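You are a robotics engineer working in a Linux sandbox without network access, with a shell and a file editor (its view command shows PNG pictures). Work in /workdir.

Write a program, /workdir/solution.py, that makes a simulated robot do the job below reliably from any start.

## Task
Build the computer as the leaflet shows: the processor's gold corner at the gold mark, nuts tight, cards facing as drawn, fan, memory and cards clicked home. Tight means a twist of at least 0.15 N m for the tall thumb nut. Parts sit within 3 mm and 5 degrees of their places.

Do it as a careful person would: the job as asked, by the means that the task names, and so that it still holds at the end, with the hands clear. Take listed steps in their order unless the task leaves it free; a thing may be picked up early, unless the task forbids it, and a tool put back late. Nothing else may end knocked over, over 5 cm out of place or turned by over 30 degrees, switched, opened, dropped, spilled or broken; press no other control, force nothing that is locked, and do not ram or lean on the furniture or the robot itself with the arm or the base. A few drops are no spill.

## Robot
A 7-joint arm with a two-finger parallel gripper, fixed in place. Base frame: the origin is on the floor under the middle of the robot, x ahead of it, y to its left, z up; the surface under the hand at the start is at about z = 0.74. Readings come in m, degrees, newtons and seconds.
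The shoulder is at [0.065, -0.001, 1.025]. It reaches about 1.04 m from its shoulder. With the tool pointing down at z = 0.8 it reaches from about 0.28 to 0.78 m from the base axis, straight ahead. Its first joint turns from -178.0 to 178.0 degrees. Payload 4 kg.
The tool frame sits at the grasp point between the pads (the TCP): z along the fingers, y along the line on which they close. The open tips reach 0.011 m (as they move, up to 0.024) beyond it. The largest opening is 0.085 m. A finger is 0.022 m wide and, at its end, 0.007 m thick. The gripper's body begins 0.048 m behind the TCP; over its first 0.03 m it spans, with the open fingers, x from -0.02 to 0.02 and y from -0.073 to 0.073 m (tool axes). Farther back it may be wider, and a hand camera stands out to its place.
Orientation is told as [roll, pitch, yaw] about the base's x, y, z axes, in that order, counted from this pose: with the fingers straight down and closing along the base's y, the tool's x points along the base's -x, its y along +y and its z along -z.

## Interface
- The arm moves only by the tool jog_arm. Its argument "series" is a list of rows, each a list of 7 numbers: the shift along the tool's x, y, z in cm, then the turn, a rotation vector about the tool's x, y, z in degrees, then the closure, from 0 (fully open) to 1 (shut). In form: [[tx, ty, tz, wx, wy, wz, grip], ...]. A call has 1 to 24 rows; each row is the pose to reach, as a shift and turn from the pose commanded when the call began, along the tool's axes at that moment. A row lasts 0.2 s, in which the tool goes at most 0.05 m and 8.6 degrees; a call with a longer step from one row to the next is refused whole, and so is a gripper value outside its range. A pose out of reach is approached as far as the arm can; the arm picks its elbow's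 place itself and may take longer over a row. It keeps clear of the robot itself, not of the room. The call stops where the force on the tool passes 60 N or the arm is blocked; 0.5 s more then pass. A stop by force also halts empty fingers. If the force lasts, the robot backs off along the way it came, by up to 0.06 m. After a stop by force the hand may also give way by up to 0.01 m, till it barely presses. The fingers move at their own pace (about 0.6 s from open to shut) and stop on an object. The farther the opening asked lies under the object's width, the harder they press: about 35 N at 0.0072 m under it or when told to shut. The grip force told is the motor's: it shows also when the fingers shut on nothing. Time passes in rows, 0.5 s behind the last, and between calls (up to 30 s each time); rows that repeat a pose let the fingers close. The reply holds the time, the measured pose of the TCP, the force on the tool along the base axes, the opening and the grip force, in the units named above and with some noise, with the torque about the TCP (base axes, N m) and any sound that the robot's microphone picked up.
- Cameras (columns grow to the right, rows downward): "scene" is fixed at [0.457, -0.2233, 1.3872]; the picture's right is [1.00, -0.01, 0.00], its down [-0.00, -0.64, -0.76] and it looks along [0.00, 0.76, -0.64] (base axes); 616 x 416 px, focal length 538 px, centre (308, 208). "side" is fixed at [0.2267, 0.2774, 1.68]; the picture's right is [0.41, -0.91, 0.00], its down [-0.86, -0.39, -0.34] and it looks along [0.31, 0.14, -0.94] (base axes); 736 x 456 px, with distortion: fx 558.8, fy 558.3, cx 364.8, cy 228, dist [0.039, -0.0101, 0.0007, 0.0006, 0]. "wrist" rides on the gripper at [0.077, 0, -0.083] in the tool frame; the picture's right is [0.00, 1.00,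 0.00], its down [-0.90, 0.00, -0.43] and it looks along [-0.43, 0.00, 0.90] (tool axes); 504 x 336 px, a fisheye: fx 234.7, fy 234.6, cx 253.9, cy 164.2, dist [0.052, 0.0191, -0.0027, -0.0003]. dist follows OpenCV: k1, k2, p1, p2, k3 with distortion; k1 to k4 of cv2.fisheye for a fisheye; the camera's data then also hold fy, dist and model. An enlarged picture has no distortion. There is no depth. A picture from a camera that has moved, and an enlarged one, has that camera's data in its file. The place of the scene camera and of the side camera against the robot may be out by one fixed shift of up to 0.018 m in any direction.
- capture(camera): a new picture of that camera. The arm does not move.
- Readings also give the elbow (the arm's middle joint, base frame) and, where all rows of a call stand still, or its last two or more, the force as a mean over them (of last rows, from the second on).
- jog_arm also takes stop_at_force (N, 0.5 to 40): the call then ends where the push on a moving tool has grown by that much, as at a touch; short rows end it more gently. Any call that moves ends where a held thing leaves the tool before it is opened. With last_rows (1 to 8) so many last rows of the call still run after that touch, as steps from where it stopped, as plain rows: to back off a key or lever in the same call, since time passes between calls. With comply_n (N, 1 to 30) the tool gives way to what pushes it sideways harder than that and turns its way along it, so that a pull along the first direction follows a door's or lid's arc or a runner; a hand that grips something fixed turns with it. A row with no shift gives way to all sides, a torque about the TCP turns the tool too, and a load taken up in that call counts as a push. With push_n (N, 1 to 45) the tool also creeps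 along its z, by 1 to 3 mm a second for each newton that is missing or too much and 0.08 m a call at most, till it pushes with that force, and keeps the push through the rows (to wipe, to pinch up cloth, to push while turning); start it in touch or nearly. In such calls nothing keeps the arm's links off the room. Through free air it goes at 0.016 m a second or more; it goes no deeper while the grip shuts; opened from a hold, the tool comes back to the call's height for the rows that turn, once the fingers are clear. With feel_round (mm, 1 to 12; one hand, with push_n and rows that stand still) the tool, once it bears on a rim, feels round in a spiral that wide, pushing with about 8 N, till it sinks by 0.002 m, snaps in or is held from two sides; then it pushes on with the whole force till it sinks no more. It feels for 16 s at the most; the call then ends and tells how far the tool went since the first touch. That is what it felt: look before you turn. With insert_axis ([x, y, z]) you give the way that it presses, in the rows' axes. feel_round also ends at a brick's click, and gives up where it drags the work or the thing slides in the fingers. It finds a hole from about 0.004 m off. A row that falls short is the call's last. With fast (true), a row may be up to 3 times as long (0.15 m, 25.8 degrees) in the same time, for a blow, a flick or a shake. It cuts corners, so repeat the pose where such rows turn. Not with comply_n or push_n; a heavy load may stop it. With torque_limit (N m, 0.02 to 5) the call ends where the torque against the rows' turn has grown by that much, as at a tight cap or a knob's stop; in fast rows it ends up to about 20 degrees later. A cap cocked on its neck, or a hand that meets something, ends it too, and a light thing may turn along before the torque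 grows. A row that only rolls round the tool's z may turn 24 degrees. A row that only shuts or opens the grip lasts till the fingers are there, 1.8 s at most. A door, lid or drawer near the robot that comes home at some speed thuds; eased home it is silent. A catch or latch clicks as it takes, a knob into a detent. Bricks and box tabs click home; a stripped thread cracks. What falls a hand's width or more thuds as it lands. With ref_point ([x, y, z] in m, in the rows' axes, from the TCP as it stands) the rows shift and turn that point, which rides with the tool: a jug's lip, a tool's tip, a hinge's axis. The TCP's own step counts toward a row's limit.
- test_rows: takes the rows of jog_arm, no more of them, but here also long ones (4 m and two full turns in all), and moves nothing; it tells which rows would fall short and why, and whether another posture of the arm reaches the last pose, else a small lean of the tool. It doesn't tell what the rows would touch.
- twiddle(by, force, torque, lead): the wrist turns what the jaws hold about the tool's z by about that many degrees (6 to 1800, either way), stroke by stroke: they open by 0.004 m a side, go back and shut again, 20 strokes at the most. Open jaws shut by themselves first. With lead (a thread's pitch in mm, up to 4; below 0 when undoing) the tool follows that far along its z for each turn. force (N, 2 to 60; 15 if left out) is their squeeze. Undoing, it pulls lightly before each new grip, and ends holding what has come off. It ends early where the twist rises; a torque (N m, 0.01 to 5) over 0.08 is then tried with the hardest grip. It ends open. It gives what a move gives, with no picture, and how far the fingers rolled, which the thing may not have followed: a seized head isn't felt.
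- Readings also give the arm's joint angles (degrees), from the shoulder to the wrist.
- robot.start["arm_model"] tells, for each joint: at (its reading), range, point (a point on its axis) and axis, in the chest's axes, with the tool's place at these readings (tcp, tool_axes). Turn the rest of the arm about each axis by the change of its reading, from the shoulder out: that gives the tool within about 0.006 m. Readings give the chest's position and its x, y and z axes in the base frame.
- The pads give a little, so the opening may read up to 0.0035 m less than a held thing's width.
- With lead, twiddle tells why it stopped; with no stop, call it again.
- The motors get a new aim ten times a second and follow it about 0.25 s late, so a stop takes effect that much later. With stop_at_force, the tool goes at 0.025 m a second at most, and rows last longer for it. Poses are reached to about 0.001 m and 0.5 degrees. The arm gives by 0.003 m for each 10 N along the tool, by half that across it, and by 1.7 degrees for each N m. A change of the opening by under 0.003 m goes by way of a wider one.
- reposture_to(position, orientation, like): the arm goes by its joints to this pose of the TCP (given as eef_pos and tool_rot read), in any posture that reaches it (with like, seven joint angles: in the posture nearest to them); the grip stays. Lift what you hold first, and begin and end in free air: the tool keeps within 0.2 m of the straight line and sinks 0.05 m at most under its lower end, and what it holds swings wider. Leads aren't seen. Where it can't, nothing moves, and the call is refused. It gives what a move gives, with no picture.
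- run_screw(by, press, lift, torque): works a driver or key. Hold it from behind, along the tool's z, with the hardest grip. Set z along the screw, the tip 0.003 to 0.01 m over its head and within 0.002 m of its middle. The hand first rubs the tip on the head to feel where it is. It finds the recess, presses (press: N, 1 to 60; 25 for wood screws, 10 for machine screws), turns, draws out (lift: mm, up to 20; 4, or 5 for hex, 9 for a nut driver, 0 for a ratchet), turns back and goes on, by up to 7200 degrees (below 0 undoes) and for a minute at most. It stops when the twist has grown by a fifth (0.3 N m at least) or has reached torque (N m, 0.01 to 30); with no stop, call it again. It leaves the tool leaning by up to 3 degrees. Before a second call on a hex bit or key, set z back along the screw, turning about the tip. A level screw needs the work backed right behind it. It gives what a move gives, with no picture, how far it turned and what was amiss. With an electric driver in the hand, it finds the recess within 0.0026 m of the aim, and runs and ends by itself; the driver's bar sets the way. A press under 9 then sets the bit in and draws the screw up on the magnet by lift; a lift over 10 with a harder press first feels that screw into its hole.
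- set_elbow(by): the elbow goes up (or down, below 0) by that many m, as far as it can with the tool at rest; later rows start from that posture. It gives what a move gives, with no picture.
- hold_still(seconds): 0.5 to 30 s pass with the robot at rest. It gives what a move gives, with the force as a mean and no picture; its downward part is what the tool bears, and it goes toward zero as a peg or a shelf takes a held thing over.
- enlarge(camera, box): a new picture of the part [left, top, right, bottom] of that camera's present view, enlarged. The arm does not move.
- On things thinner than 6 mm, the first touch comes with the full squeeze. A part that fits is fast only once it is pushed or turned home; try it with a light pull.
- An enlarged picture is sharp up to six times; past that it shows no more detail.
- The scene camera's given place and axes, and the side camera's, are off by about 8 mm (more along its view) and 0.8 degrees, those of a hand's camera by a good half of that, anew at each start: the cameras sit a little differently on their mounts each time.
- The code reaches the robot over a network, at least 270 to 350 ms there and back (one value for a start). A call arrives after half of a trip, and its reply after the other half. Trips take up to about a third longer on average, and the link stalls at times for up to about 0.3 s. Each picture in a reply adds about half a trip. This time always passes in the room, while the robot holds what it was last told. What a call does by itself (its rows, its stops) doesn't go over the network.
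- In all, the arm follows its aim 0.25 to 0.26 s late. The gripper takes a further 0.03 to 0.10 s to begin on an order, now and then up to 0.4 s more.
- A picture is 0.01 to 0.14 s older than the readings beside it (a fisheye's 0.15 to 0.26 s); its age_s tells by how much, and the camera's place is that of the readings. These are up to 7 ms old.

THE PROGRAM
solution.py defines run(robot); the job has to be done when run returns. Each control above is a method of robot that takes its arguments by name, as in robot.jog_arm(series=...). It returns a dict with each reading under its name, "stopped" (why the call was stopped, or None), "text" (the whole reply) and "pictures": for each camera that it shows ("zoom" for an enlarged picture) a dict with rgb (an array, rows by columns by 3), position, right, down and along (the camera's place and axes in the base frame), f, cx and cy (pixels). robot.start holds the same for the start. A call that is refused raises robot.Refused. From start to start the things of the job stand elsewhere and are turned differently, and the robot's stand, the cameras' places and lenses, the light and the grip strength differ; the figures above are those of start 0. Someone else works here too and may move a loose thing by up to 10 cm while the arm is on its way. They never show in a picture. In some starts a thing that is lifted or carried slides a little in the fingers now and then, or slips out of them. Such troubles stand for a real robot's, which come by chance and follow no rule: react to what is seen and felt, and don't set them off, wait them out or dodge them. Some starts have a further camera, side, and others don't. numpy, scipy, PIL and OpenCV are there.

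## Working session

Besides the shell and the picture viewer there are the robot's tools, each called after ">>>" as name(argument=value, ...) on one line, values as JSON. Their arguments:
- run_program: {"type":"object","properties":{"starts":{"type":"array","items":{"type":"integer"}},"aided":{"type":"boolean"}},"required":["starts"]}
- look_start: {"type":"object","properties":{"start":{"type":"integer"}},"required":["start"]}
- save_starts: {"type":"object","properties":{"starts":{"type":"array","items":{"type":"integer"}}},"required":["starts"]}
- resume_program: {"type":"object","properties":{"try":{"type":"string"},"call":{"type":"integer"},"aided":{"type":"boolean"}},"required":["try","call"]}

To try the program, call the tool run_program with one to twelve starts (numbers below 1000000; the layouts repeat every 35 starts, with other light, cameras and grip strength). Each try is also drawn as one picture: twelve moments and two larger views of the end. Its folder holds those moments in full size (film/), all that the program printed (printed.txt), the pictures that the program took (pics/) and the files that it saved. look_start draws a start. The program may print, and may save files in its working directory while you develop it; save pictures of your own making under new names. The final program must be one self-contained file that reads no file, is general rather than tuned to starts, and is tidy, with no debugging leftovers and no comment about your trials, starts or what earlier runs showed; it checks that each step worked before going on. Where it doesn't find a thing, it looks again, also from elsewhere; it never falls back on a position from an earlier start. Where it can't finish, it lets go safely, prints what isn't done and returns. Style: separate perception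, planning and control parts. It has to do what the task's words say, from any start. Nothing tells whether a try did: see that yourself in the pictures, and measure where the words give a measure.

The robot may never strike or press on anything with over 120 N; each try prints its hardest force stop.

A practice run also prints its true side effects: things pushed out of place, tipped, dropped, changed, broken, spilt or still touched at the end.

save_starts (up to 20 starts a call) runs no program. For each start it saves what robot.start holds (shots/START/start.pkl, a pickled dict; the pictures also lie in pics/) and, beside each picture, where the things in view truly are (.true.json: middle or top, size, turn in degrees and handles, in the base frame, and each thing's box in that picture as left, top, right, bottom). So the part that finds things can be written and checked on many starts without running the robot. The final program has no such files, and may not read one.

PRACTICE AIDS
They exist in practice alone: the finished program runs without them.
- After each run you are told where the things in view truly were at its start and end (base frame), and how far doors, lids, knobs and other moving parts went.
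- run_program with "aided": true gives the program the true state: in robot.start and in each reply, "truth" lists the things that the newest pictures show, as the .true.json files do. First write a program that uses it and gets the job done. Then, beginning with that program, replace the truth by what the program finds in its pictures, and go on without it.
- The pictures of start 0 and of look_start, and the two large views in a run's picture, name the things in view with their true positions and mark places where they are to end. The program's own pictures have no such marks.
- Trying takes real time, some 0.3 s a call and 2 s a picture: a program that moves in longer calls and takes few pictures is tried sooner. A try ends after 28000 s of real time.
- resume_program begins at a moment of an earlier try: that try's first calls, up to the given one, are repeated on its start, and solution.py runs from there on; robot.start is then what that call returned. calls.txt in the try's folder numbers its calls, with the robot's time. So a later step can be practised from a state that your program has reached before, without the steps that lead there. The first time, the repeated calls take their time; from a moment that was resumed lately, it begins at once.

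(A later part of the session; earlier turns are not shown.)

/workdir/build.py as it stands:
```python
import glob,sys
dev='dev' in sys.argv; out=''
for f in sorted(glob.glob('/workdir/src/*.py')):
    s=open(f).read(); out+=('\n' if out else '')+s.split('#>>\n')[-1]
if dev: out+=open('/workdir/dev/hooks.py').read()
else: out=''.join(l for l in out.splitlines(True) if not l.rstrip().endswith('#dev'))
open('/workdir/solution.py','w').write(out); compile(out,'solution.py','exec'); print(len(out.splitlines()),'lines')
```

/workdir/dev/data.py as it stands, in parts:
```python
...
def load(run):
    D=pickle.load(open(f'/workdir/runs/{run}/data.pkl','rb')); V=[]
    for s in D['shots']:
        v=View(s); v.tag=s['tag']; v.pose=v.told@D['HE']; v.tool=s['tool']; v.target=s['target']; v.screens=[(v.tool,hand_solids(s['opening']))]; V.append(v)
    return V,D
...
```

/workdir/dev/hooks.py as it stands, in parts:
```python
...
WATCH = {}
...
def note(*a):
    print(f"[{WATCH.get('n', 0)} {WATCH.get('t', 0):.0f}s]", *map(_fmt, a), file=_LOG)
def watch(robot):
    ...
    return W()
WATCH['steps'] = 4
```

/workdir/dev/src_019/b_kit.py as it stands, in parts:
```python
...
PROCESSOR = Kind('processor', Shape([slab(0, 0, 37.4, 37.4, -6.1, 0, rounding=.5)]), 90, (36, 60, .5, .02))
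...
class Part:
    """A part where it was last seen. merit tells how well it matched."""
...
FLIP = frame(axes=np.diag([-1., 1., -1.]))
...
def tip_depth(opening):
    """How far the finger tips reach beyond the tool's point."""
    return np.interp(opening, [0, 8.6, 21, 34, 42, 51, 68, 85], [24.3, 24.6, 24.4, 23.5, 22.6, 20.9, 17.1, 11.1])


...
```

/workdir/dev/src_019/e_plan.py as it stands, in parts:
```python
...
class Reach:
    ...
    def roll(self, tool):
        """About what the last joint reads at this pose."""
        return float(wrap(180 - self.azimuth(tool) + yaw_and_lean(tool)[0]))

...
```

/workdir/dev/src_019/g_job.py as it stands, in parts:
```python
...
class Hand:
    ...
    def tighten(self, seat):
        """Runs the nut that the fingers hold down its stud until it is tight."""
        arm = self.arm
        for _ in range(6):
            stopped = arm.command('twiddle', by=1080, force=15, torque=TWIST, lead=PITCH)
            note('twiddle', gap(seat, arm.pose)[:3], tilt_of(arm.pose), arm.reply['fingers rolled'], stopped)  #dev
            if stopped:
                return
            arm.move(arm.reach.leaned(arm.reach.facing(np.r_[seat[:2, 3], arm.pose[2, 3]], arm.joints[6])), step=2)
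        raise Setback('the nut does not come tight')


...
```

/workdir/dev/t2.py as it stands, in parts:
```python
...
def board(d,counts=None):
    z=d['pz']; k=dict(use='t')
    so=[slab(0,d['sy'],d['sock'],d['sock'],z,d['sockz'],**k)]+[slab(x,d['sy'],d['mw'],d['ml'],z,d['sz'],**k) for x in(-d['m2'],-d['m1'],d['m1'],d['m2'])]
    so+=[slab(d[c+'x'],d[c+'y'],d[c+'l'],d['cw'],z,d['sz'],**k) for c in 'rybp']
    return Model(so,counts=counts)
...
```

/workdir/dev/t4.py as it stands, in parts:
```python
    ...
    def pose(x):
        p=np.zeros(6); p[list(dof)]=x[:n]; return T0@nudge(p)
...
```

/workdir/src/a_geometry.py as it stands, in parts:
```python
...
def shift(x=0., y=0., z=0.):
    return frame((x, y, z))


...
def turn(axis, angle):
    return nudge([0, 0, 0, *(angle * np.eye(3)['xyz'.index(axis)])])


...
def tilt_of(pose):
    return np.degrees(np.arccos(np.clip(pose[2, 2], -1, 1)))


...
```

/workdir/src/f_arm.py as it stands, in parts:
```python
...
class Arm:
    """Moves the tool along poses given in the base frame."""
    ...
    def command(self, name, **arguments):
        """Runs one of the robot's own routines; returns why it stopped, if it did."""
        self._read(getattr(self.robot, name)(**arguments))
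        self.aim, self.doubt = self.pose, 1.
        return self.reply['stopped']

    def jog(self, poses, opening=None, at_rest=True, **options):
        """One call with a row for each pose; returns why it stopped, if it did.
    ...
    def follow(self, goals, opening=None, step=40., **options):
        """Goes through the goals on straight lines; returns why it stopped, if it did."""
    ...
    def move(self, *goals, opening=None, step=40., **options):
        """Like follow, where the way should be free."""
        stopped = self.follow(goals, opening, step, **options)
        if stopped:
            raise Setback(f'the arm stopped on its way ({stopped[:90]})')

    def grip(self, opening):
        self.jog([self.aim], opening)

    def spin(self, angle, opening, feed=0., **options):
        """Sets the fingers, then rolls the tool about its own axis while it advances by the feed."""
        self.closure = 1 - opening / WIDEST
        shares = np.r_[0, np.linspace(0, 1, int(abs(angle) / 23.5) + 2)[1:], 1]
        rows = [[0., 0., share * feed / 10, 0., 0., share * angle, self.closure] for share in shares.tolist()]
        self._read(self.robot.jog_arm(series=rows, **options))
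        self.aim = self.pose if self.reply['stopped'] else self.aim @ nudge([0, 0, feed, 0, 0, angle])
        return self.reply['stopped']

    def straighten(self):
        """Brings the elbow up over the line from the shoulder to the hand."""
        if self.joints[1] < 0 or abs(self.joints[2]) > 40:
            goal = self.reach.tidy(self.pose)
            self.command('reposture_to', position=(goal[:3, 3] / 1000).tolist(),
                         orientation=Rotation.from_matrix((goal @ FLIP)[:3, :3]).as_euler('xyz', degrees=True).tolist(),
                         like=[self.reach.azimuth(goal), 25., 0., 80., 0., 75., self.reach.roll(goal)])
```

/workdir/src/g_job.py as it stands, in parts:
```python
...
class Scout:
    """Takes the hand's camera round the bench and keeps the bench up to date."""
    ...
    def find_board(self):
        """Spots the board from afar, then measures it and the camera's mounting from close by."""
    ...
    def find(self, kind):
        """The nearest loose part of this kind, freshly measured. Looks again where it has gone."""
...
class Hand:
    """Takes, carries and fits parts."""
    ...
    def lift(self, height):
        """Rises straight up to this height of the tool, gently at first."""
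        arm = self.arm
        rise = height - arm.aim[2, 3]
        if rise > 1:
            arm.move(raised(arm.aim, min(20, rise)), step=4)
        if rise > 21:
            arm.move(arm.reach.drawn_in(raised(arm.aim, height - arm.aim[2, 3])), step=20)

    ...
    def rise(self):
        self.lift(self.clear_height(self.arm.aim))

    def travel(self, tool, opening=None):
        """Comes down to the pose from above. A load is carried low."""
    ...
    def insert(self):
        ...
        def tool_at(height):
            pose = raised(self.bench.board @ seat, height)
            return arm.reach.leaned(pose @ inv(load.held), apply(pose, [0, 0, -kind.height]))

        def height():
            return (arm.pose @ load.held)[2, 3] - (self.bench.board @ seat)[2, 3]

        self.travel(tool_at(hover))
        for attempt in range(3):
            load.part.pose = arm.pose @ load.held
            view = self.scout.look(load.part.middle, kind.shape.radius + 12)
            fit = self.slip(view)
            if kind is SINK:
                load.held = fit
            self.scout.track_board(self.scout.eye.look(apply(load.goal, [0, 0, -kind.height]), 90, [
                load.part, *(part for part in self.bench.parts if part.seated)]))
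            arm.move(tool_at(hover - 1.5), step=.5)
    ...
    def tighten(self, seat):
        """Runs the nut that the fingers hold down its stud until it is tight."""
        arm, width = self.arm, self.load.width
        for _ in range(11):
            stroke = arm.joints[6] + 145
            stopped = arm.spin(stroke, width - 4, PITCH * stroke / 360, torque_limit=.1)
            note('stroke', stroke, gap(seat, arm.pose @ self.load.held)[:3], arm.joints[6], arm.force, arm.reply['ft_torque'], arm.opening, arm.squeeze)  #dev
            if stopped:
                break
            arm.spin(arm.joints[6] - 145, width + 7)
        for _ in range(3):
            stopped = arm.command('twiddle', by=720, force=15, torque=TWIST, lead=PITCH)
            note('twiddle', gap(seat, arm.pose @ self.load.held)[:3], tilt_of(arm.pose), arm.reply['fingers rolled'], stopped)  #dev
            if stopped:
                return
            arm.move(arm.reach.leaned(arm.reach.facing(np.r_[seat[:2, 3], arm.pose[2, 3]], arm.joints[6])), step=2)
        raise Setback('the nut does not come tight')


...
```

```bash
cd /workdir; for s in 27 3 33; do echo == $s; sed -n '1,/== heat/p' runs/020_start$s/log.txt | grep -v survey | cut -c1-170; done; echo; sed -n '/== thumb/,$p' runs/020_start0/log.txt | cut -c1-170
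```

```text
== 27
[16 25s] calibrated [483.9 477.9 751.3   0.    0.  -45. ] [-7.1 -0.5 11.2 -0.3 -0.4  0.1] 0.98
[28 51s] == processor
[32 64s] measure processor 0.96 [-0.1 -0.2 -0. ] 0.00
[36 72s] hover [ 0.3  0.1 -0.  -0.   0.  -0.3] 0.96 [0.8]
[38 77s] grip [-0.5 -0.1 -0.6  0.  -0.1  0. ] [ 0.1 -0.3 -4.2  0.   0.2 -0.1] 0.20 24.80 [ 0.2 -0.5  5.3]
[39 79s] SETBACK the fingers did not close on the processor
[41 83s] == processor
[45 90s] measure processor 0.52 [ 12.5 -10.3 -11.8] 168.74
[47 94s] regrasp 4 None
[47 94s] SETBACK there is no way to take the processor
[47 94s] == processor
[51 101s] measure processor 0.78 [-1.2  1.8  7.8] 163.95
[53 105s] regrasp 4 None
[53 105s] SETBACK there is no way to take the processor
[53 105s] == heat sink
== 3
[16 26s] calibrated [418.8 395.6 750.8   0.    0.  -45.5] [ 1.4  0.4  0.4  0.   0.3 -0. ] 0.99
[28 53s] == processor
[32 81s] measure processor 0.96 [ 0.1 -0.3 -0.2] 0.00
[36 89s] hover [-0.1 -0.4  0.   0.   0.   0.3] 0.58 [0.8]
[38 94s] grip [ 0.3  0.1 -0.4 -0.1  0.1  0.1] [ 0.7 -1.  -3.3  0.1  0.1  0.1] 0.00 23.10 [-0.9  0.6  5.3]
[39 95s] SETBACK the fingers did not close on the processor
[41 99s] == processor
[45 106s] measure processor 0.96 [ 4.1 -3.   0.1] 0.00
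[49 114s] hover [ 0.  -0.   0.  -0.   0.  -0.1] 0.68 [0.9]
[51 119s] grip [-0.2  0.1  0.4  0.  -0.   0. ] [-0.2 -0.   0.1  0.  -0.   0. ] 37.70 32.80 [-0.1 -0.   0.1]
[52 119s]   truth proces [ 0.1 -0.3 -0.2] tilt 2
[52 119s] slip [ 0.9  0.2 -0.6  0.   0.1 -0. ] 0.81
[57 128s]   truth proces [-0.1 -0.1 -1.1] tilt 2
[57 128s] slip [ 1.   0.2 -0.8  0.  -0.5 -0. ] 0.91
[58 128s]   truth proces [ 0.6 -0.9 -1.1] tilt 2
[58 128s] board [ 0.2 -0.1 -0. ] 0.99
[60 135s] touch [ 0.3  0.1  0.3 -0.1 -0.1 -0.3] [0.2 0.5 1.2] stopped in row 18: the force on the tool changed by as much as was asked; the commanded pose now lies on the
[67 147s] inspect processor [ 0.2  0.1  0.1  1.4  1.  -0.3] 0.98
[67 147s] == heat sink
== 33
[16 26s] calibrated [480.6 473.1 751.1  -0.    0.  -45.7] [-1.   2.4  4.4  0.1  0.1 -0. ] 0.96
[28 54s] == processor
[32 66s] measure processor 0.96 [-0.3 -0.1 -0.3] 0.00
[36 74s] hover [ 0.1 -0.2  0.   0.  -0.  -0.1] 0.80 [0.8]
[38 80s] grip [ 0.4 -0.  -0.2  0.1  0.   0.1] [ 0.4  0.7 -3.2 -0.1  0.1  0.1] 0.00 11.80 [ 0.7 -1.5  5.6]
[39 82s] SETBACK the fingers did not close on the processor
[41 86s] == processor
[45 93s] measure processor 0.96 [ 3.2 -1.8 -0.3] 0.00
[49 101s] hover [-0.1 -0.3  0.   0.  -0.   0.1] 0.79 [0.8]
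[51 106s] grip [ 1.   0.   0.2 -0.2  0.2  0.1] [ 1.  -0.1 -0.1 -0.2  0.2  0.1] 37.50 21.60 [ 0.  -0.2 -0.1]
[52 106s]   truth proces [-0.1  0.4 -0.2] tilt 0
[52 106s] slip [ 0.2  0.  -0.8  0.   0.7 -0. ] 0.68
[57 116s]   truth proces [ 0.3  0.3 -0.9] tilt 0
[57 116s] slip [ 0.8  0.1 -1.2  0.  -0.2 -0. ] 0.98
[58 116s]   truth proces [ 0.3  0.3 -0.9] tilt 0
[58 116s] board [-0.1  0.   0. ] 0.98
[60 123s] touch [-0.3  0.2 -0.  -0.3 -0.1 -0.1] [-0.5 -0.1  0.7] stopped in row 17: the force on the tool changed by as much as was asked; the commanded pose now lies on 
[67 136s] inspect processor [-0.3  0.2  2.8  1.2 -5.7 -0.1] 0.95
[67 136s] == heat sink

[81 159s] == thumb nut
[85 166s] measure thumb nut 0.89 [-0.3  1.2  3.3] 0.00
[88 171s] hover [ 0.2 -0.1 -0.  -0.   0.  -0.1] 0.81 [0.9]
[90 176s] grip [ 0.1  0.2 -0.4  0.   0.2 -0. ] [ 0.1  0.3 -0.7  0.   0.3 -0. ] 21.50 34.80 [ 0.2  0.1 -0.1]
[91 176s]   truth tall t [-0.4 -0.1 -1. ] tilt 0
[91 176s] slip [ 0.6  0.1  0.4 -0.   0.2  0. ] 0.79
[96 185s]   truth tall t [ 0.4  0.2 -0.4] tilt 0
[96 185s] slip [-1.   0.1  1.7 -0.   1.7 -0. ] 0.52
[97 185s]   truth tall t [ 0.4  0.2 -0.4] tilt 0
[97 185s] board [ 0.2 -0.5 -0. ] 0.97
[99 191s] touch [ 0.2  0.   4.7 -0.1  0.   0.1] [-0.5 -3.2  0.3] stopped in row 16: the force on the tool changed by as much as was asked; the commanded pose now lies on 
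[100 195s] stroke 165.70 [0.2 0.3 4.4] -136.00 [-2.2 -2.8 -1.5] [-0.05, 0.0, 0.0] 21.50 11.70
[102 206s] stroke 230.60 [-0.1  1.   3.8] -88.80 [-0.1 -1.5 -0.7] [-0.05, -0.03, 0.04] 21.80 13.30
[104 216s] stroke 235.50 [ 0.5 -0.2  3.9] -90.50 [-0.8 -4.7 -0.3] [-0.08, 0.01, 0.0] 22.00 14.00
[106 226s] stroke 235.90 [-0.1  0.8  3.8] -93.80 [ 0.6 -3.1  0.8] [-0.04, 0.04, 0.04] 21.70 12.80
[108 236s] stroke 238.10 [-0.1  0.7  3. ] -91.20 [-0.2 -3.7 -0.6] [-0.1, 0.0, 0.04] 22.00 13.10
[110 246s] stroke 234.40 [0.1 0.8 1.8] -88.20 [ 0.9  0.3 -3. ] [-0.02, 0.03, -0.01] 21.50 13.20
[112 256s] stroke 235.10 [0.1 0.5 2.3] -91.30 [-1.9 -4.1 -0.4] [0.02, -0.02, 0.0] 22.00 13.00
[114 266s] stroke 234.60 [0.1 0.8 1. ] -88.90 [-0.6 -1.6 -0.6] [-0.04, -0.02, -0.04] 21.40 13.70
[116 276s] stroke 235.70 [-0.1  0.6  1. ] -90.40 [ 0.1 -1.1  0.2] [-0.07, -0.01, 0.02] 22.20 13.10
[118 284s]   stopped jog_arm stopped in row 8: the torque grew by the amount asked; the commanded pose is now the measured one
[118 284s] stroke 235.00 [0.1 0.6 0.2] -5.80 [ 0.  -1.7  0.2] [-0.02, 0.04, -0.05] 21.70 13.20
[119 295s]   stopped twiddle the twist at the wrist rose to the torque asked for
[119 295s] twiddle [-0.2  0.4  0.3] 179.68 11.00 the twist at the wrist rose to the torque asked for
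[126 306s] inspect thumb nut [-0.4  0.6 -0.6 -1.6  0.7 -0. ] 0.90
[126 306s] == thumb nut
[130 313s] measure thumb nut 0.88 [-0.2  0.6  0.1] 0.00
[133 319s] hover [-0.1 -0.3  0.   0.  -0.   0. ] 0.75 [0.9]
[135 324s] grip [ 0.2  0.7  0.3  0.1  0.2 -0. ] [ 0.4  0.7  0.1  0.   0.2 -0. ] 21.60 35.40 [ 0.4 -0.2 -0.1]
[136 324s]   truth tall t [ 0.1 -0.7 -1.6] tilt 1
[136 324s] slip [-0.   0.   0.1  0.  -0.8 -0. ] 0.70
[141 334s]   truth tall t [ 0.1  0.1 -1.6] tilt 1
[141 334s] slip [ 0.3 -0.1 -0.3  0.   0.5  0. ] 0.76
[142 334s]   truth tall t [ 0.1  0.1 -1.6] tilt 1
[142 334s] board [-0.4  0.4  0. ] 0.96
[144 341s] touch [ 0.1  0.7  6.5  0.1  0.  -0.1] [1.1 0.3 0.1] stopped in row 18: the force on the tool changed by as much as was asked; the commanded pose now lies on th
[145 345s] stroke 151.90 [-0.   2.3  6.4] -134.00 [-0.1  0.9  2.2] [0.07, -0.02, -0.02] 21.60 11.70
[147 357s] stroke 264.30 [0.1 1.1 5.5] -121.20 [-0.1 -0.3  1.2] [0.02, 0.0, -0.02] 18.10 0.10
[149 369s] stroke 268.20 [0.4 2.8 5.3] -122.70 [0.8 0.  0.6] [0.01, 0.03, 0.01] 17.80 0.10
[151 380s] stroke 265.60 [-0.6  2.1  4.5] -120.20 [-0.5  0.3 -0.5] [0.04, 0.01, 0.01] 18.20 0.10
[153 392s] stroke 265.30 [-0.6  2.4  3.2] -120.50 [-0.2 -0.6 -0.7] [0.0, 0.01, -0.04] 17.80 0.00
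[155 404s] stroke 266.50 [0.5 2.1 3.4] -123.30 [-0.1  0.1 -0.7] [0.02, -0.01, 0.01] 17.90 0.10
[157 415s] stroke 267.30 [-0.2  2.7  1.8] -120.50 [-0.9  0.1 -0.1] [0.03, 0.01, 0.01] 18.20 0.00
[159 427s] stroke 266.20 [-0.5  1.5  1. ] -122.70 [ 0.4 -0.3 -0.6] [0.01, -0.03, -0.03] 17.90 0.00
[161 439s] stroke 267.50 [-0.6  1.1  0.5] -122.40 [0.4 0.3 0.2] [-0.01, 0.01, 0.0] 17.90 0.10
[163 451s] stroke 267.30 [0.2 2.  0.8] -122.60 [0.1 0.7 0.3] [0.0, 0.04, 0.03] 18.20 0.10
[165 462s] stroke 267.10 [-0.   2.2 -0.3] -119.80 [-0.6  0.2  0.5] [0.02, 0.02, -0.02] 17.80 0.10
[167 471s]   stopped twiddle the jaws are shut, and hold nothing
[167 471s] twiddle [ 0.3  1.8 -0.6] 179.80 0.00 the jaws are shut, and hold nothing
[174 484s] inspect thumb nut [-0.2 -0.4 -1.  -1.   4.1  0. ] 0.17
```

```bash
cd /workdir && mkdir -p exp && python - <<'EOF'
s=open('src/f_arm.py').read(); i,j=s.index('    def spin'),s.index('    def straighten'); open('src/f_arm.py','w').write(s[:i]+s[j:])
s=open('src/g_job.py').read(); i,j=s.index('        arm, width = self.arm, self.load.width\n        for _ in range(11)'),s.index("        for _ in range(3):\n            stopped = arm.command('twiddle'")
s=s[:i]+'        arm = self.arm\n'+s[j:].replace('range(3)','range(6)',1).replace('by=720','by=1080',1); open('src/g_job.py','w').write(s)
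s=open('build.py').read().replace("if dev: out+=open('/workdir/dev/hooks.py').read()","if dev: out+=''.join(open(f).read() for f in ['/workdir/dev/hooks.py',*sys.argv[2:]])"); open('build.py','w').write(s)
s=open('dev/hooks.py').read().replace("WATCH['steps'] = 4\n","""START = int(_os.getcwd().split('start')[-1].split('_')[0]) if 'start' in _os.getcwd() else -1
def begin(robot):
    robot = watch(robot); arm = Arm(robot); scout = Scout(robot, arm); hand = Hand(arm, scout)
    WATCH.update(scout=scout, hand=hand, arm=arm)
    return robot, arm, scout, hand
"""); open('dev/hooks.py','w').write(s)
EOF
cat > exp/shallow.py <<'EOF'
def run(robot):
    robot, arm, scout, hand = begin(robot)
    scout.find_board(); bench = scout.bench
    bench.parts = [Part(PROCESSOR, bench.board @ shift(-75, -150, 16.1), PROCESSOR.shape)]
    part = scout.find(PROCESSOR); note('top', part.pose[2, 3], bench.board[2, 3])
    def tool(depth, w):
        p = part.pose.copy(); p[2, 3] = 767.1
        c = min((p @ turn('z', a) @ FLIP for a in (0, 90, 180, 270)), key=lambda t: abs(arm.reach.roll(t)))
        return c @ shift(z=depth - tip_depth(w))
    hand.travel(tool(-10, 30), 20)
    for w in (20, 30, 34):
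        arm.move(tool(-3, w), opening=w, step=2); arm.grip(w)
        arm.follow([tool(5, w)], step=.2, stop_at_force=1.5)
        note('touch', w, arm.opening, 767.1 - (arm.pose[2, 3] - tip_depth(arm.opening)), arm.force)
        arm.move(tool(-3, w), step=2)
    modes = [[(0,)], [(41, 34)], [(41, 34, 0)]][START % 3]
    for depth in (6, 5, 4.3, 3.6, 3, 2.4, 1.8):
        for mode in modes:
            hand.travel(tool(-8, 37.5), 51)
            goal = tool(depth, 37.5); arm.move(goal, step=2); arm.jog([goal] * 2); arm.jog([goal] * 2)
            z0 = 767.1 - (arm.pose[2, 3] - tip_depth(37.5)); out = []
            for w in mode:
                arm.grip(w); out += [w, round(arm.opening, 1), arm.squeeze, round(767.1 - (arm.pose[2, 3] - tip_depth(37.5)), 1), '|']
            note('close', depth, z0, *out, arm.force)
            ok = abs(arm.opening - 37.5) < 2
            arm.grip(51); arm.move(tool(-8, 37.5), step=2)
            if not ok:
                hand.rise(); part = scout.find(PROCESSOR)
                if part.pose[2, 3] < 765.5 or tilt_of(part.pose) > 3: return
EOF
python build.py dev exp/shallow.py
```

```text
1380 lines
```

>>> run_program(starts=[27,3,1,4,2,5], aided=true)

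```text
start 27: the program ran to its end; ended at 229 s after 116 calls; force stops 0; side effects: none; picture: runs/021_start27/film.png
truly, at the start (base frame, m): main board middle [0.484, 0.477, 0.769], turned -45.0 degrees; processor middle [0.325, 0.424, 0.764], turned -41.0 degrees; heat sink middle [0.247, 0.523, 0.766], turned -48.0 degrees; tall thumb nut middle [0.294, 0.678, 0.772], turned -45.0 degrees; tall thumb nut middle [0.329, 0.569, 0.772], turned -45.0 degrees; tall thumb nut middle [0.356, 0.699, 0.772], turned 36.0 degrees; tall thumb nut middle [0.408, 0.625, 0.772], turned 29.0 degrees; orange fan middle [0.387, 0.359, 0.758], turned -40.0 degrees; memory module middle [0.633, 0.421, 0.767], turned -45.0 degrees; memory module middle [0.659, 0.395, 0.767], turned -45.0 degrees; memory module middle [0.685, 0.369, 0.767], turned -45.0 degrees; memory module middle [0.711, 0.343, 0.767], turned -45.0 degrees; red graphics card middle [0.603, 0.319, 0.78], turned -45.0 degrees; blue flash drive middle [0.534, 0.216, 0.773], turned -45.0 degrees; yellow sound card middle [0.554, 0.283, 0.774], turned -45.0 degrees; purple radio card middle [0.472, 0.275, 0.77], turned -45.0 degrees
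truly, at the end (base frame, m): main board middle [0.484, 0.477, 0.769], turned -45.0 degrees; processor middle [0.323, 0.425, 0.764], turned -41.0 degrees; heat sink middle [0.247, 0.523, 0.766], turned -48.0 degrees; tall thumb nut middle [0.294, 0.678, 0.772], turned -45.0 degrees; tall thumb nut middle [0.329, 0.569, 0.772], turned -45.0 degrees; tall thumb nut middle [0.356, 0.699, 0.772], turned 36.0 degrees; tall thumb nut middle [0.408, 0.625, 0.772], turned 29.0 degrees; orange fan middle [0.387, 0.359, 0.758], turned -40.0 degrees; memory module middle [0.633, 0.421, 0.767], turned -45.0 degrees; memory module middle [0.659, 0.395, 0.767], turned -45.0 degrees; memory module middle [0.685, 0.369, 0.767], turned -45.0 degrees; memory module middle [0.711, 0.343, 0.767], turned -45.0 degrees; red graphics card middle [0.603, 0.319, 0.78], turned -45.0 degrees; blue flash drive middle [0.534, 0.216, 0.773], turned -45.0 degrees; yellow sound card middle [0.554, 0.283, 0.774], turned -45.0 degrees; purple radio card middle [0.472, 0.275, 0.77], turned -45.0 degrees

start 3: the program ran to its end; ended at 230 s after 117 calls; force stops 0; side effects: none; picture: runs/021_start3/film.png
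truly, at the start (base frame, m): main board middle [0.419, 0.395, 0.769], turned -46.0 degrees; processor middle [0.26, 0.344, 0.764], turned -42.0 degrees; heat sink middle [0.183, 0.443, 0.766], turned -49.0 degrees; tall thumb nut middle [0.097, 0.608, 0.749], turned 35.0 degrees; tall thumb nut middle [0.253, 0.515, 0.772], turned -61.0 degrees; tall thumb nut middle [0.238, 0.598, 0.772], turned -125.0 degrees; tall thumb nut middle [0.299, 0.583, 0.772], turned -35.0 degrees; orange fan middle [0.32, 0.277, 0.758], turned -41.0 degrees; memory module middle [0.567, 0.337, 0.767], turned -46.0 degrees; memory module middle [0.593, 0.311, 0.767], turned -46.0 degrees; memory module middle [0.619, 0.284, 0.767], turned -46.0 degrees; memory module middle [0.645, 0.258, 0.767], turned -46.0 degrees; red graphics card middle [0.536, 0.235, 0.78], turned -46.0 degrees; blue flash drive middle [0.466, 0.133, 0.773], turned -46.0 degrees; yellow sound card middle [0.487, 0.2, 0.774], turned -46.0 degrees; purple radio card middle [0.405, 0.192, 0.77], turned -46.0 degrees
truly, at the end (base frame, m): main board middle [0.419, 0.395, 0.769], turned -46.0 degrees; processor middle [0.271, 0.337, 0.763], turned -39.0 degrees; heat sink middle [0.183, 0.443, 0.766], turned -49.0 degrees; tall thumb nut middle [0.097, 0.608, 0.749], turned 35.0 degrees; tall thumb nut middle [0.253, 0.515, 0.772], turned -61.0 degrees; tall thumb nut middle [0.238, 0.598, 0.772], turned -125.0 degrees; tall thumb nut middle [0.299, 0.583, 0.772], turned -35.0 degrees; orange fan middle [0.32, 0.277, 0.758], turned -41.0 degrees; memory module middle [0.567, 0.337, 0.767], turned -46.0 degrees; memory module middle [0.593, 0.311, 0.767], turned -46.0 degrees; memory module middle [0.619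, 0.284, 0.767], turned -46.0 degrees; memory module middle [0.645, 0.258, 0.767], turned -46.0 degrees; red graphics card middle [0.536, 0.235, 0.78], turned -46.0 degrees; blue flash drive middle [0.466, 0.133, 0.773], turned -46.0 degrees; yellow sound card middle [0.487, 0.2, 0.774], turned -46.0 degrees; purple radio card middle [0.405, 0.192, 0.77], turned -46.0 degrees

start 1: the program ran to its end; ended at 234 s after 123 calls; force stops 0; side effects: none; picture: runs/021_start1/film.png
truly, at the start (base frame, m): main board middle [0.484, 0.336, 0.769], turned -45.0 degrees; processor middle [0.325, 0.283, 0.764], turned -41.0 degrees; heat sink middle [0.2, 0.497, 0.762], turned 115.0 degrees; tall thumb nut middle [0.332, 0.48, 0.772], turned 150.0 degrees; tall thumb nut middle [0.351, 0.399, 0.772], turned -146.0 degrees; tall thumb nut middle [0.406, 0.535, 0.772], turned 57.0 degrees; tall thumb nut middle [0.4, 0.45, 0.772], turned 13.0 degrees; orange fan middle [0.387, 0.217, 0.758], turned -40.0 degrees; memory module middle [0.633, 0.279, 0.767], turned -45.0 degrees; memory module middle [0.659, 0.253, 0.767], turned -45.0 degrees; memory module middle [0.685, 0.227, 0.767], turned -45.0 degrees; memory module middle [0.711, 0.201, 0.767], turned -45.0 degrees; red graphics card middle [0.603, 0.177, 0.78], turned -45.0 degrees; blue flash drive middle [0.534, 0.074, 0.773], turned -45.0 degrees; yellow sound card middle [0.554, 0.141, 0.774], turned -45.0 degrees; purple radio card middle [0.472, 0.133, 0.77], turned -45.0 degrees
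truly, at the end (base frame, m): main board middle [0.484, 0.336, 0.769], turned -45.0 degrees; processor middle [0.326, 0.284, 0.764], turned -42.0 degrees; heat sink middle [0.2, 0.497, 0.762], turned 115.0 degrees; tall thumb nut middle [0.332, 0.48, 0.772], turned 150.0 degrees; tall thumb nut middle [0.351, 0.399, 0.772], turned -146.0 degrees; tall thumb nut middle [0.406, 0.535, 0.772], turned 57.0 degrees; tall thumb nut middle [0.4, 0.45, 0.772], turned 13.0 degrees; orange fan middle [0.387, 0.217, 0.758], turned -40.0 degrees; memory module middle [0.633, 0.279, 0.767], turned -45.0 degrees; memory module middle [0.659, 0.253, 0.767], turned -45.0 degrees; memory module middle [0.685, 0.227, 0.767], turned -45.0 degrees; memory module middle [0.711, 0.201, 0.767], turned -45.0 degrees; red graphics card middle [0.603, 0.177, 0.78], turned -45.0 degrees; blue flash drive middle [0.534, 0.074, 0.773], turned -45.0 degrees; yellow sound card middle [0.554, 0.141, 0.774], turned -45.0 degrees; purple radio card middle [0.472, 0.133, 0.77], turned -45.0 degrees

start 4: the program ran to its end; ended at 241 s after 123 calls; force stops 0; side effects: none; picture: runs/021_start4/film.png
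truly, at the start (base frame, m): main board middle [0.449, 0.442, 0.769], turned -45.0 degrees; processor middle [0.29, 0.389, 0.764], turned -41.0 degrees; heat sink middle [0.212, 0.488, 0.766], turned -48.0 degrees; tall thumb nut middle [0.215, 0.593, 0.772], turned 160.0 degrees; tall thumb nut middle [0.326, 0.557, 0.772], turned 34.0 degrees; tall thumb nut middle [0.336, 0.645, 0.772], turned -121.0 degrees; tall thumb nut middle [0.404, 0.613, 0.772], turned -140.0 degrees; orange fan middle [0.351, 0.323, 0.758], turned -40.0 degrees; memory module middle [0.597, 0.386, 0.767], turned -45.0 degrees; memory module middle [0.624, 0.359, 0.767], turned -45.0 degrees; memory module middle [0.65, 0.333, 0.767], turned -45.0 degrees; memory module middle [0.676, 0.307, 0.767], turned -45.0 degrees; red graphics card middle [0.567, 0.283, 0.78], turned -45.0 degrees; blue flash drive middle [0.498, 0.181, 0.773], turned -45.0 degrees; yellow sound card middle [0.519, 0.248, 0.774], turned -45.0 degrees; purple radio card middle [0.437, 0.239, 0.77], turned -45.0 degrees
truly, at the end (base frame, m): main board middle [0.449, 0.442, 0.769], turned -45.0 degrees; processor middle [0.29, 0.389, 0.764], turned -41.0 degrees; heat sink middle [0.212, 0.488, 0.766], turned -48.0 degrees; tall thumb nut middle [0.215, 0.593, 0.772], turned 160.0 degrees; tall thumb nut middle [0.326, 0.557, 0.772], turned 34.0 degrees; tall thumb nut middle [0.336, 0.645, 0.772], turned -121.0 degrees; tall thumb nut middle [0.404, 0.613, 0.772], turned -140.0 degrees; orange fan middle [0.351, 0.323, 0.758], turned -40.0 degrees; memory module middle [0.597, 0.386, 0.767], turned -45.0 degrees; memory module middle [0.624, 0.359, 0.767], turned -45.0 degrees; memory module middle [0.65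, 0.333, 0.767], turned -45.0 degrees; memory module middle [0.676, 0.307, 0.767], turned -45.0 degrees; red graphics card middle [0.567, 0.283, 0.78], turned -45.0 degrees; blue flash drive middle [0.498, 0.181, 0.773], turned -45.0 degrees; yellow sound card middle [0.519, 0.248, 0.774], turned -45.0 degrees; purple radio card middle [0.437, 0.239, 0.77], turned -45.0 degrees

start 2: the program ran to its end; ended at 229 s after 119 calls; force stops 0; side effects: none; picture: runs/021_start2/film.png
truly, at the start (base frame, m): main board middle [0.484, 0.407, 0.769], turned -45.0 degrees; processor middle [0.325, 0.354, 0.764], turned -41.0 degrees; heat sink middle [0.262, 0.658, 0.761], turned -95.0 degrees; tall thumb nut middle [0.286, 0.541, 0.772], turned -45.0 degrees; tall thumb nut middle [0.329, 0.499, 0.772], turned -45.0 degrees; tall thumb nut middle [0.372, 0.595, 0.772], turned 160.0 degrees; tall thumb nut middle [0.393, 0.518, 0.772], turned -58.0 degrees; orange fan middle [0.387, 0.288, 0.758], turned -40.0 degrees; memory module middle [0.633, 0.35, 0.767], turned -45.0 degrees; memory module middle [0.659, 0.324, 0.767], turned -45.0 degrees; memory module middle [0.685, 0.298, 0.767], turned -45.0 degrees; memory module middle [0.711, 0.272, 0.767], turned -45.0 degrees; red graphics card middle [0.603, 0.248, 0.78], turned -45.0 degrees; blue flash drive middle [0.534, 0.145, 0.773], turned -45.0 degrees; yellow sound card middle [0.554, 0.212, 0.774], turned -45.0 degrees; purple radio card middle [0.472, 0.204, 0.77], turned -45.0 degrees
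truly, at the end (base frame, m): main board middle [0.484, 0.407, 0.769], turned -45.0 degrees; processor middle [0.346, 0.339, 0.76], turned -41.0 degrees; heat sink middle [0.262, 0.658, 0.761], turned -95.0 degrees; tall thumb nut middle [0.286, 0.541, 0.772], turned -45.0 degrees; tall thumb nut middle [0.329, 0.499, 0.772], turned -45.0 degrees; tall thumb nut middle [0.372, 0.595, 0.772], turned 160.0 degrees; tall thumb nut middle [0.393, 0.518, 0.772], turned -58.0 degrees; orange fan middle [0.387, 0.288, 0.758], turned -40.0 degrees; memory module middle [0.633, 0.35, 0.767], turned -45.0 degrees; memory module middle [0.659, 0.324, 0.767], turned -45.0 degrees; memory module middle [0.685, 0.298, 0.767], turned -45.0 degrees; memory module middle [0.711, 0.272, 0.767], turned -45.0 degrees; red graphics card middle [0.603, 0.248, 0.78], turned -45.0 degrees; blue flash drive middle [0.534, 0.145, 0.773], turned -45.0 degrees; yellow sound card middle [0.554, 0.212, 0.774], turned -45.0 degrees; purple radio card middle [0.472, 0.204, 0.77], turned -45.0 degrees

start 5: the program ran to its end; ended at 235 s after 126 calls; force stops 0; side effects: none; picture: runs/021_start5/film.png
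truly, at the start (base frame, m): main board middle [0.413, 0.477, 0.769], turned -45.0 degrees; processor middle [0.254, 0.424, 0.764], turned -41.0 degrees; heat sink middle [0.153, 0.667, 0.762], turned -153.0 degrees; tall thumb nut middle [0.275, 0.639, 0.772], turned -109.0 degrees; tall thumb nut middle [0.302, 0.557, 0.772], turned -121.0 degrees; tall thumb nut middle [0.287, 0.704, 0.772], turned -156.0 degrees; tall thumb nut middle [0.371, 0.663, 0.772], turned 137.0 degrees; orange fan middle [0.316, 0.359, 0.758], turned -40.0 degrees; memory module middle [0.562, 0.421, 0.767], turned -45.0 degrees; memory module middle [0.588, 0.395, 0.767], turned -45.0 degrees; memory module middle [0.614, 0.369, 0.767], turned -45.0 degrees; memory module middle [0.641, 0.342, 0.767], turned -45.0 degrees; red graphics card middle [0.532, 0.319, 0.78], turned -45.0 degrees; blue flash drive middle [0.463, 0.216, 0.773], turned -45.0 degrees; yellow sound card middle [0.484, 0.283, 0.774], turned -45.0 degrees; purple radio card middle [0.402, 0.275, 0.77], turned -45.0 degrees
truly, at the end (base frame, m): main board middle [0.413, 0.477, 0.769], turned -45.0 degrees; processor middle [0.255, 0.424, 0.764], turned -42.0 degrees; heat sink middle [0.153, 0.667, 0.762], turned -153.0 degrees; tall thumb nut middle [0.275, 0.639, 0.772], turned -109.0 degrees; tall thumb nut middle [0.302, 0.557, 0.772], turned -121.0 degrees; tall thumb nut middle [0.287, 0.704, 0.772], turned -156.0 degrees; tall thumb nut middle [0.371, 0.663, 0.772], turned 137.0 degrees; orange fan middle [0.316, 0.359, 0.758], turned -40.0 degrees; memory module middle [0.562, 0.421, 0.767], turned -45.0 degrees; memory module middle [0.588, 0.395, 0.767], turned -45.0 degrees; memory module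 middle [0.614, 0.369, 0.767], turned -45.0 degrees; memory module middle [0.641, 0.342, 0.767], turned -45.0 degrees; red graphics card middle [0.532, 0.319, 0.78], turned -45.0 degrees; blue flash drive middle [0.463, 0.216, 0.773], turned -45.0 degrees; yellow sound card middle [0.484, 0.283, 0.774], turned -45.0 degrees; purple radio card middle [0.402, 0.275, 0.77], turned -45.0 degrees
```

```bash
cd /workdir; for r in runs/021_*; do echo == $r; grep -v "calibrated" $r/log.txt | cut -c1-150; done
```

```text
== runs/021_start1
[20 41s] measure processor 0.96 [-0.5 -0.3 -0.7] 0.00
[20 41s] top 766.36 750.94
[26 56s] touch 20 20.30 0.01 [-0.6  0.   0.1]
[30 65s] touch 30 30.60 0.34 [0.  0.3 1.6]
[34 74s] touch 34 34.30 0.57 [ 0.2 -0.7  0.5]
[44 92s] close 6 5.81 41 41.30 0.20 5.90 | 34 37.70 16.60 5.80 | [ 0.2  0.1 -0.2]
[55 111s] close 5 4.81 41 40.60 0.10 4.80 | 34 37.30 17.30 4.70 | [-0.3 -0.1 -0.1]
[66 131s] close 4.30 4.01 41 41.10 0.20 4.00 | 34 38.00 16.60 3.90 | [ 0.2 -0.2  0.3]
[77 151s] close 3.60 4.21 41 41.20 0.10 3.00 | 34 37.70 17.00 3.10 | [-0.3 -0.2 -0. ]
[88 170s] close 3 2.91 41 40.70 0.00 2.80 | 34 37.60 17.10 2.90 | [-0.1  0.3  0.1]
[99 190s] close 2.40 2.51 41 40.80 0.00 2.60 | 34 34.10 1.20 0.70 | [ 0.6 -0.9  3. ]
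[107 204s] measure processor 0.96 [0.4 1.3 0.3] 0.00
[115 220s] close 1.80 1.61 41 41.40 0.10 1.70 | 34 33.90 1.20 1.50 | [-0.3  0.3  2. ]
[123 234s] measure processor 0.96 [ 0.8 -0.4  0.2] 0.00
== runs/021_start2
[22 51s] measure processor 0.96 [-0.1  0.   0.4] 0.00
[22 51s] top 767.00 750.52
[28 67s] touch 20 19.90 0.12 [ 0.2 -0.3  0.7]
[32 74s] touch 30 29.90 0.18 [0.6 0.  0. ]
[36 84s] touch 34 33.90 0.41 [0.6 0.2 0.1]
[47 103s] close 6 5.71 41 40.50 0.00 5.70 | 34 37.80 7.40 5.70 | 0 37.80 22.50 5.60 | [-0.1  0.6 -0. ]
[59 124s] close 5 5.11 41 40.60 0.10 5.10 | 34 37.50 8.20 5.00 | 0 37.50 22.50 5.00 | [-0.1  0.5  0.1]
[71 144s] close 4.30 4.51 41 40.10 0.00 4.50 | 34 37.80 7.80 4.40 | 0 37.80 22.80 4.40 | [0.1 0.1 0.1]
[83 165s] close 3.60 4.01 41 40.40 0.00 3.90 | 34 37.40 8.20 3.90 | 0 37.40 23.40 3.70 | [-0.4 -0.1  0.3]
[95 186s]   stopped jog_arm stopped in row 1: the held thing left the tool; the commanded pose is now the measured one
[95 186s] close 3 2.91 41 40.40 0.00 2.70 | 34 34.50 1.80 0.90 | 0 0.00 19.10 -0.70 | [-1.   0.5  6.3]
[103 199s] measure processor 0.95 [ 8.5 -6.8 -0.4] 0.00
[111 214s]   stopped jog_arm stopped in row 1: the held thing left the tool; the commanded pose is now the measured one
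[111 214s] close 2.40 2.71 41 41.10 0.10 2.70 | 34 37.50 9.40 2.60 | 0 0.20 14.70 -1.00 | [-0.1  0.2  0.5]
[119 228s] measure processor 0.92 [12.7 -7.8 -3.8] 161.27
== runs/021_start27
[20 41s] measure processor 0.96 [-0.2 -0.2 -0.2] 0.00
[20 41s] top 767.09 751.14
[26 57s] touch 20 20.20 0.31 [ 0.3  0.4 -0.1]
[30 64s] touch 30 30.30 0.26 [-0.3  0.  -0.5]
[34 73s] touch 34 34.40 0.56 [-0.1 -1.5 -0.3]
[43 90s] close 6 5.61 0 37.60 34.40 5.30 | [-0.2  0.1  1.6]
[53 110s] close 5 5.21 0 37.80 35.00 4.90 | [-0.3  0.2  0.7]
[63 129s] close 4.30 4.81 0 37.80 34.40 4.60 | [ 0.2 -0.1  0.2]
[73 148s] close 3.60 3.71 0 37.70 34.10 3.50 | [-0.1  0.2 -0.2]
[83 167s] close 3 2.31 0 0.20 24.80 -0.90 | [ 1.3 -1.1  5. ]
[91 181s] measure processor 0.96 [-0.6  0.3  0.3] 0.00
[98 195s] close 2.40 2.81 0 37.80 34.80 2.70 | [-0.1  0.   0.2]
[108 214s] close 1.80 1.61 0 0.00 24.90 -0.70 | [0.4 0.  3.5]
[116 228s] measure processor 0.96 [-0.9  0.6 -0.2] 0.00
== runs/021_start3
[20 43s] measure processor 0.96 [-0.4 -0.1 -0.2] 0.00
[20 43s] top 766.76 750.89
[26 58s] touch 20 19.70 0.32 [0.  0.1 0.4]
[30 67s] touch 30 29.70 0.40 [0.5 0.1 1.5]
[34 75s] touch 34 33.30 0.15 [0.3 0.7 0.4]
[43 91s] close 6 5.71 0 37.80 33.10 5.90 | [-0.2  0.1  0.2]
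[53 110s] close 5 4.91 0 37.60 32.80 4.50 | [0.  0.  0.1]
[63 129s] close 4.30 4.21 0 37.70 32.40 4.10 | [-0.1  0.  -0. ]
[73 148s] close 3.60 3.51 0 37.60 32.30 3.20 | [-0.1 -0.4  0.1]
[83 166s] close 3 2.81 0 37.70 32.70 2.70 | [-0.2  0.1  0.1]
[93 185s] close 2.40 2.51 0 37.60 31.90 2.70 | [0.  0.2 0.2]
[103 203s] close 1.80 1.21 0 0.00 22.80 -0.70 | [-0.3 -0.2  4.9]
[111 218s] measure processor 0.50 [ 11.5  -7.7 -12.7] 0.00
[117 229s] measure processor 0.58 [ 3.5  5.4 16.3] 170.86
== runs/021_start4
[20 43s] measure processor 0.96 [-0.2 -0.3 -0.6] 0.00
[20 43s] top 766.75 751.27
[26 59s] touch 20 19.50 0.32 [ 0.3 -0.4  0. ]
[30 68s] touch 30 29.60 0.20 [ 0.3 -0.1  0.9]
[34 77s] touch 34 33.60 0.43 [0.3 0.6 0.1]
[44 95s] close 6 5.61 41 40.60 0.00 5.70 | 34 37.60 10.70 5.70 | [0.3 0.1 0.1]
[55 116s] close 5 5.01 41 40.90 0.00 5.00 | 34 37.70 10.90 5.20 | [-0.1 -0.1 -0.1]
[66 136s] close 4.30 3.91 41 40.90 0.10 3.90 | 34 37.30 11.30 4.00 | [-0.1  0.1  0. ]
[77 156s] close 3.60 4.01 41 41.00 0.00 3.90 | 34 37.60 11.00 3.70 | [0.  0.1 0.3]
[88 176s] close 3 2.61 41 40.70 0.10 2.60 | 34 33.20 3.30 0.40 | [-0.8  0.3  1.3]
[96 191s] measure processor 0.96 [ 0.5 -0.3  0.5] 0.00
[104 206s] close 2.40 3.01 41 41.00 0.20 3.00 | 34 37.60 10.60 2.90 | [-0.  -0.1  0.1]
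[115 226s] close 1.80 1.21 41 40.80 0.10 1.60 | 34 34.20 0.20 0.30 | [-0.6  0.   2.2]
[123 241s] measure processor 0.96 [-0.2 -0.2 -1.1] 0.00
== runs/021_start5
[21 45s] measure processor 0.96 [-0.1 -0.2 -0.1] 0.00
[21 45s] top 767.38 751.39
[27 60s] touch 20 19.50 0.22 [-0.7 -1.2 -0.3]
[31 69s] touch 30 29.80 0.19 [ 0.2 -0.5 -0.1]
[35 78s] touch 34 33.50 0.43 [ 0.6 -0.3  1. ]
[46 97s] close 6 5.91 41 40.30 0.10 6.00 | 34 37.60 9.50 5.90 | 0 37.60 27.30 5.90 | [ 0.3 -0.1  0.1]
[58 118s] close 5 4.81 41 41.70 0.10 4.80 | 34 37.80 11.20 4.80 | 0 37.80 27.50 4.80 | [ 0.2 -0.1  0.3]
[70 139s] close 4.30 4.91 41 41.40 0.10 3.90 | 34 37.60 10.90 3.90 | 0 37.60 27.10 3.90 | [-0.4 -0.6  2.4]
[82 159s] close 3.60 2.91 41 41.70 0.00 2.80 | 34 37.70 11.40 2.70 | 0 37.70 26.70 2.60 | [-0.   0.1  0.1]
[94 180s] close 3 3.01 41 41.50 0.00 3.10 | 34 37.50 11.20 2.90 | 0 37.50 26.80 2.70 | [ 0.1 -0.1 -0.1]
[106 200s] close 2.40 2.71 41 41.20 0.00 2.90 | 34 37.70 11.10 2.70 | 0 37.70 26.80 2.30 | [-0.  -0.1  0.2]
[118 221s] close 1.80 1.61 41 41.20 0.00 1.60 | 34 34.40 0.10 0.30 | 0 0.00 19.20 -0.70 | [ 0.1 -0.8  5.9]
[126 234s] measure processor 0.95 [ 0.5 -0.6  0.4] 0.00
```

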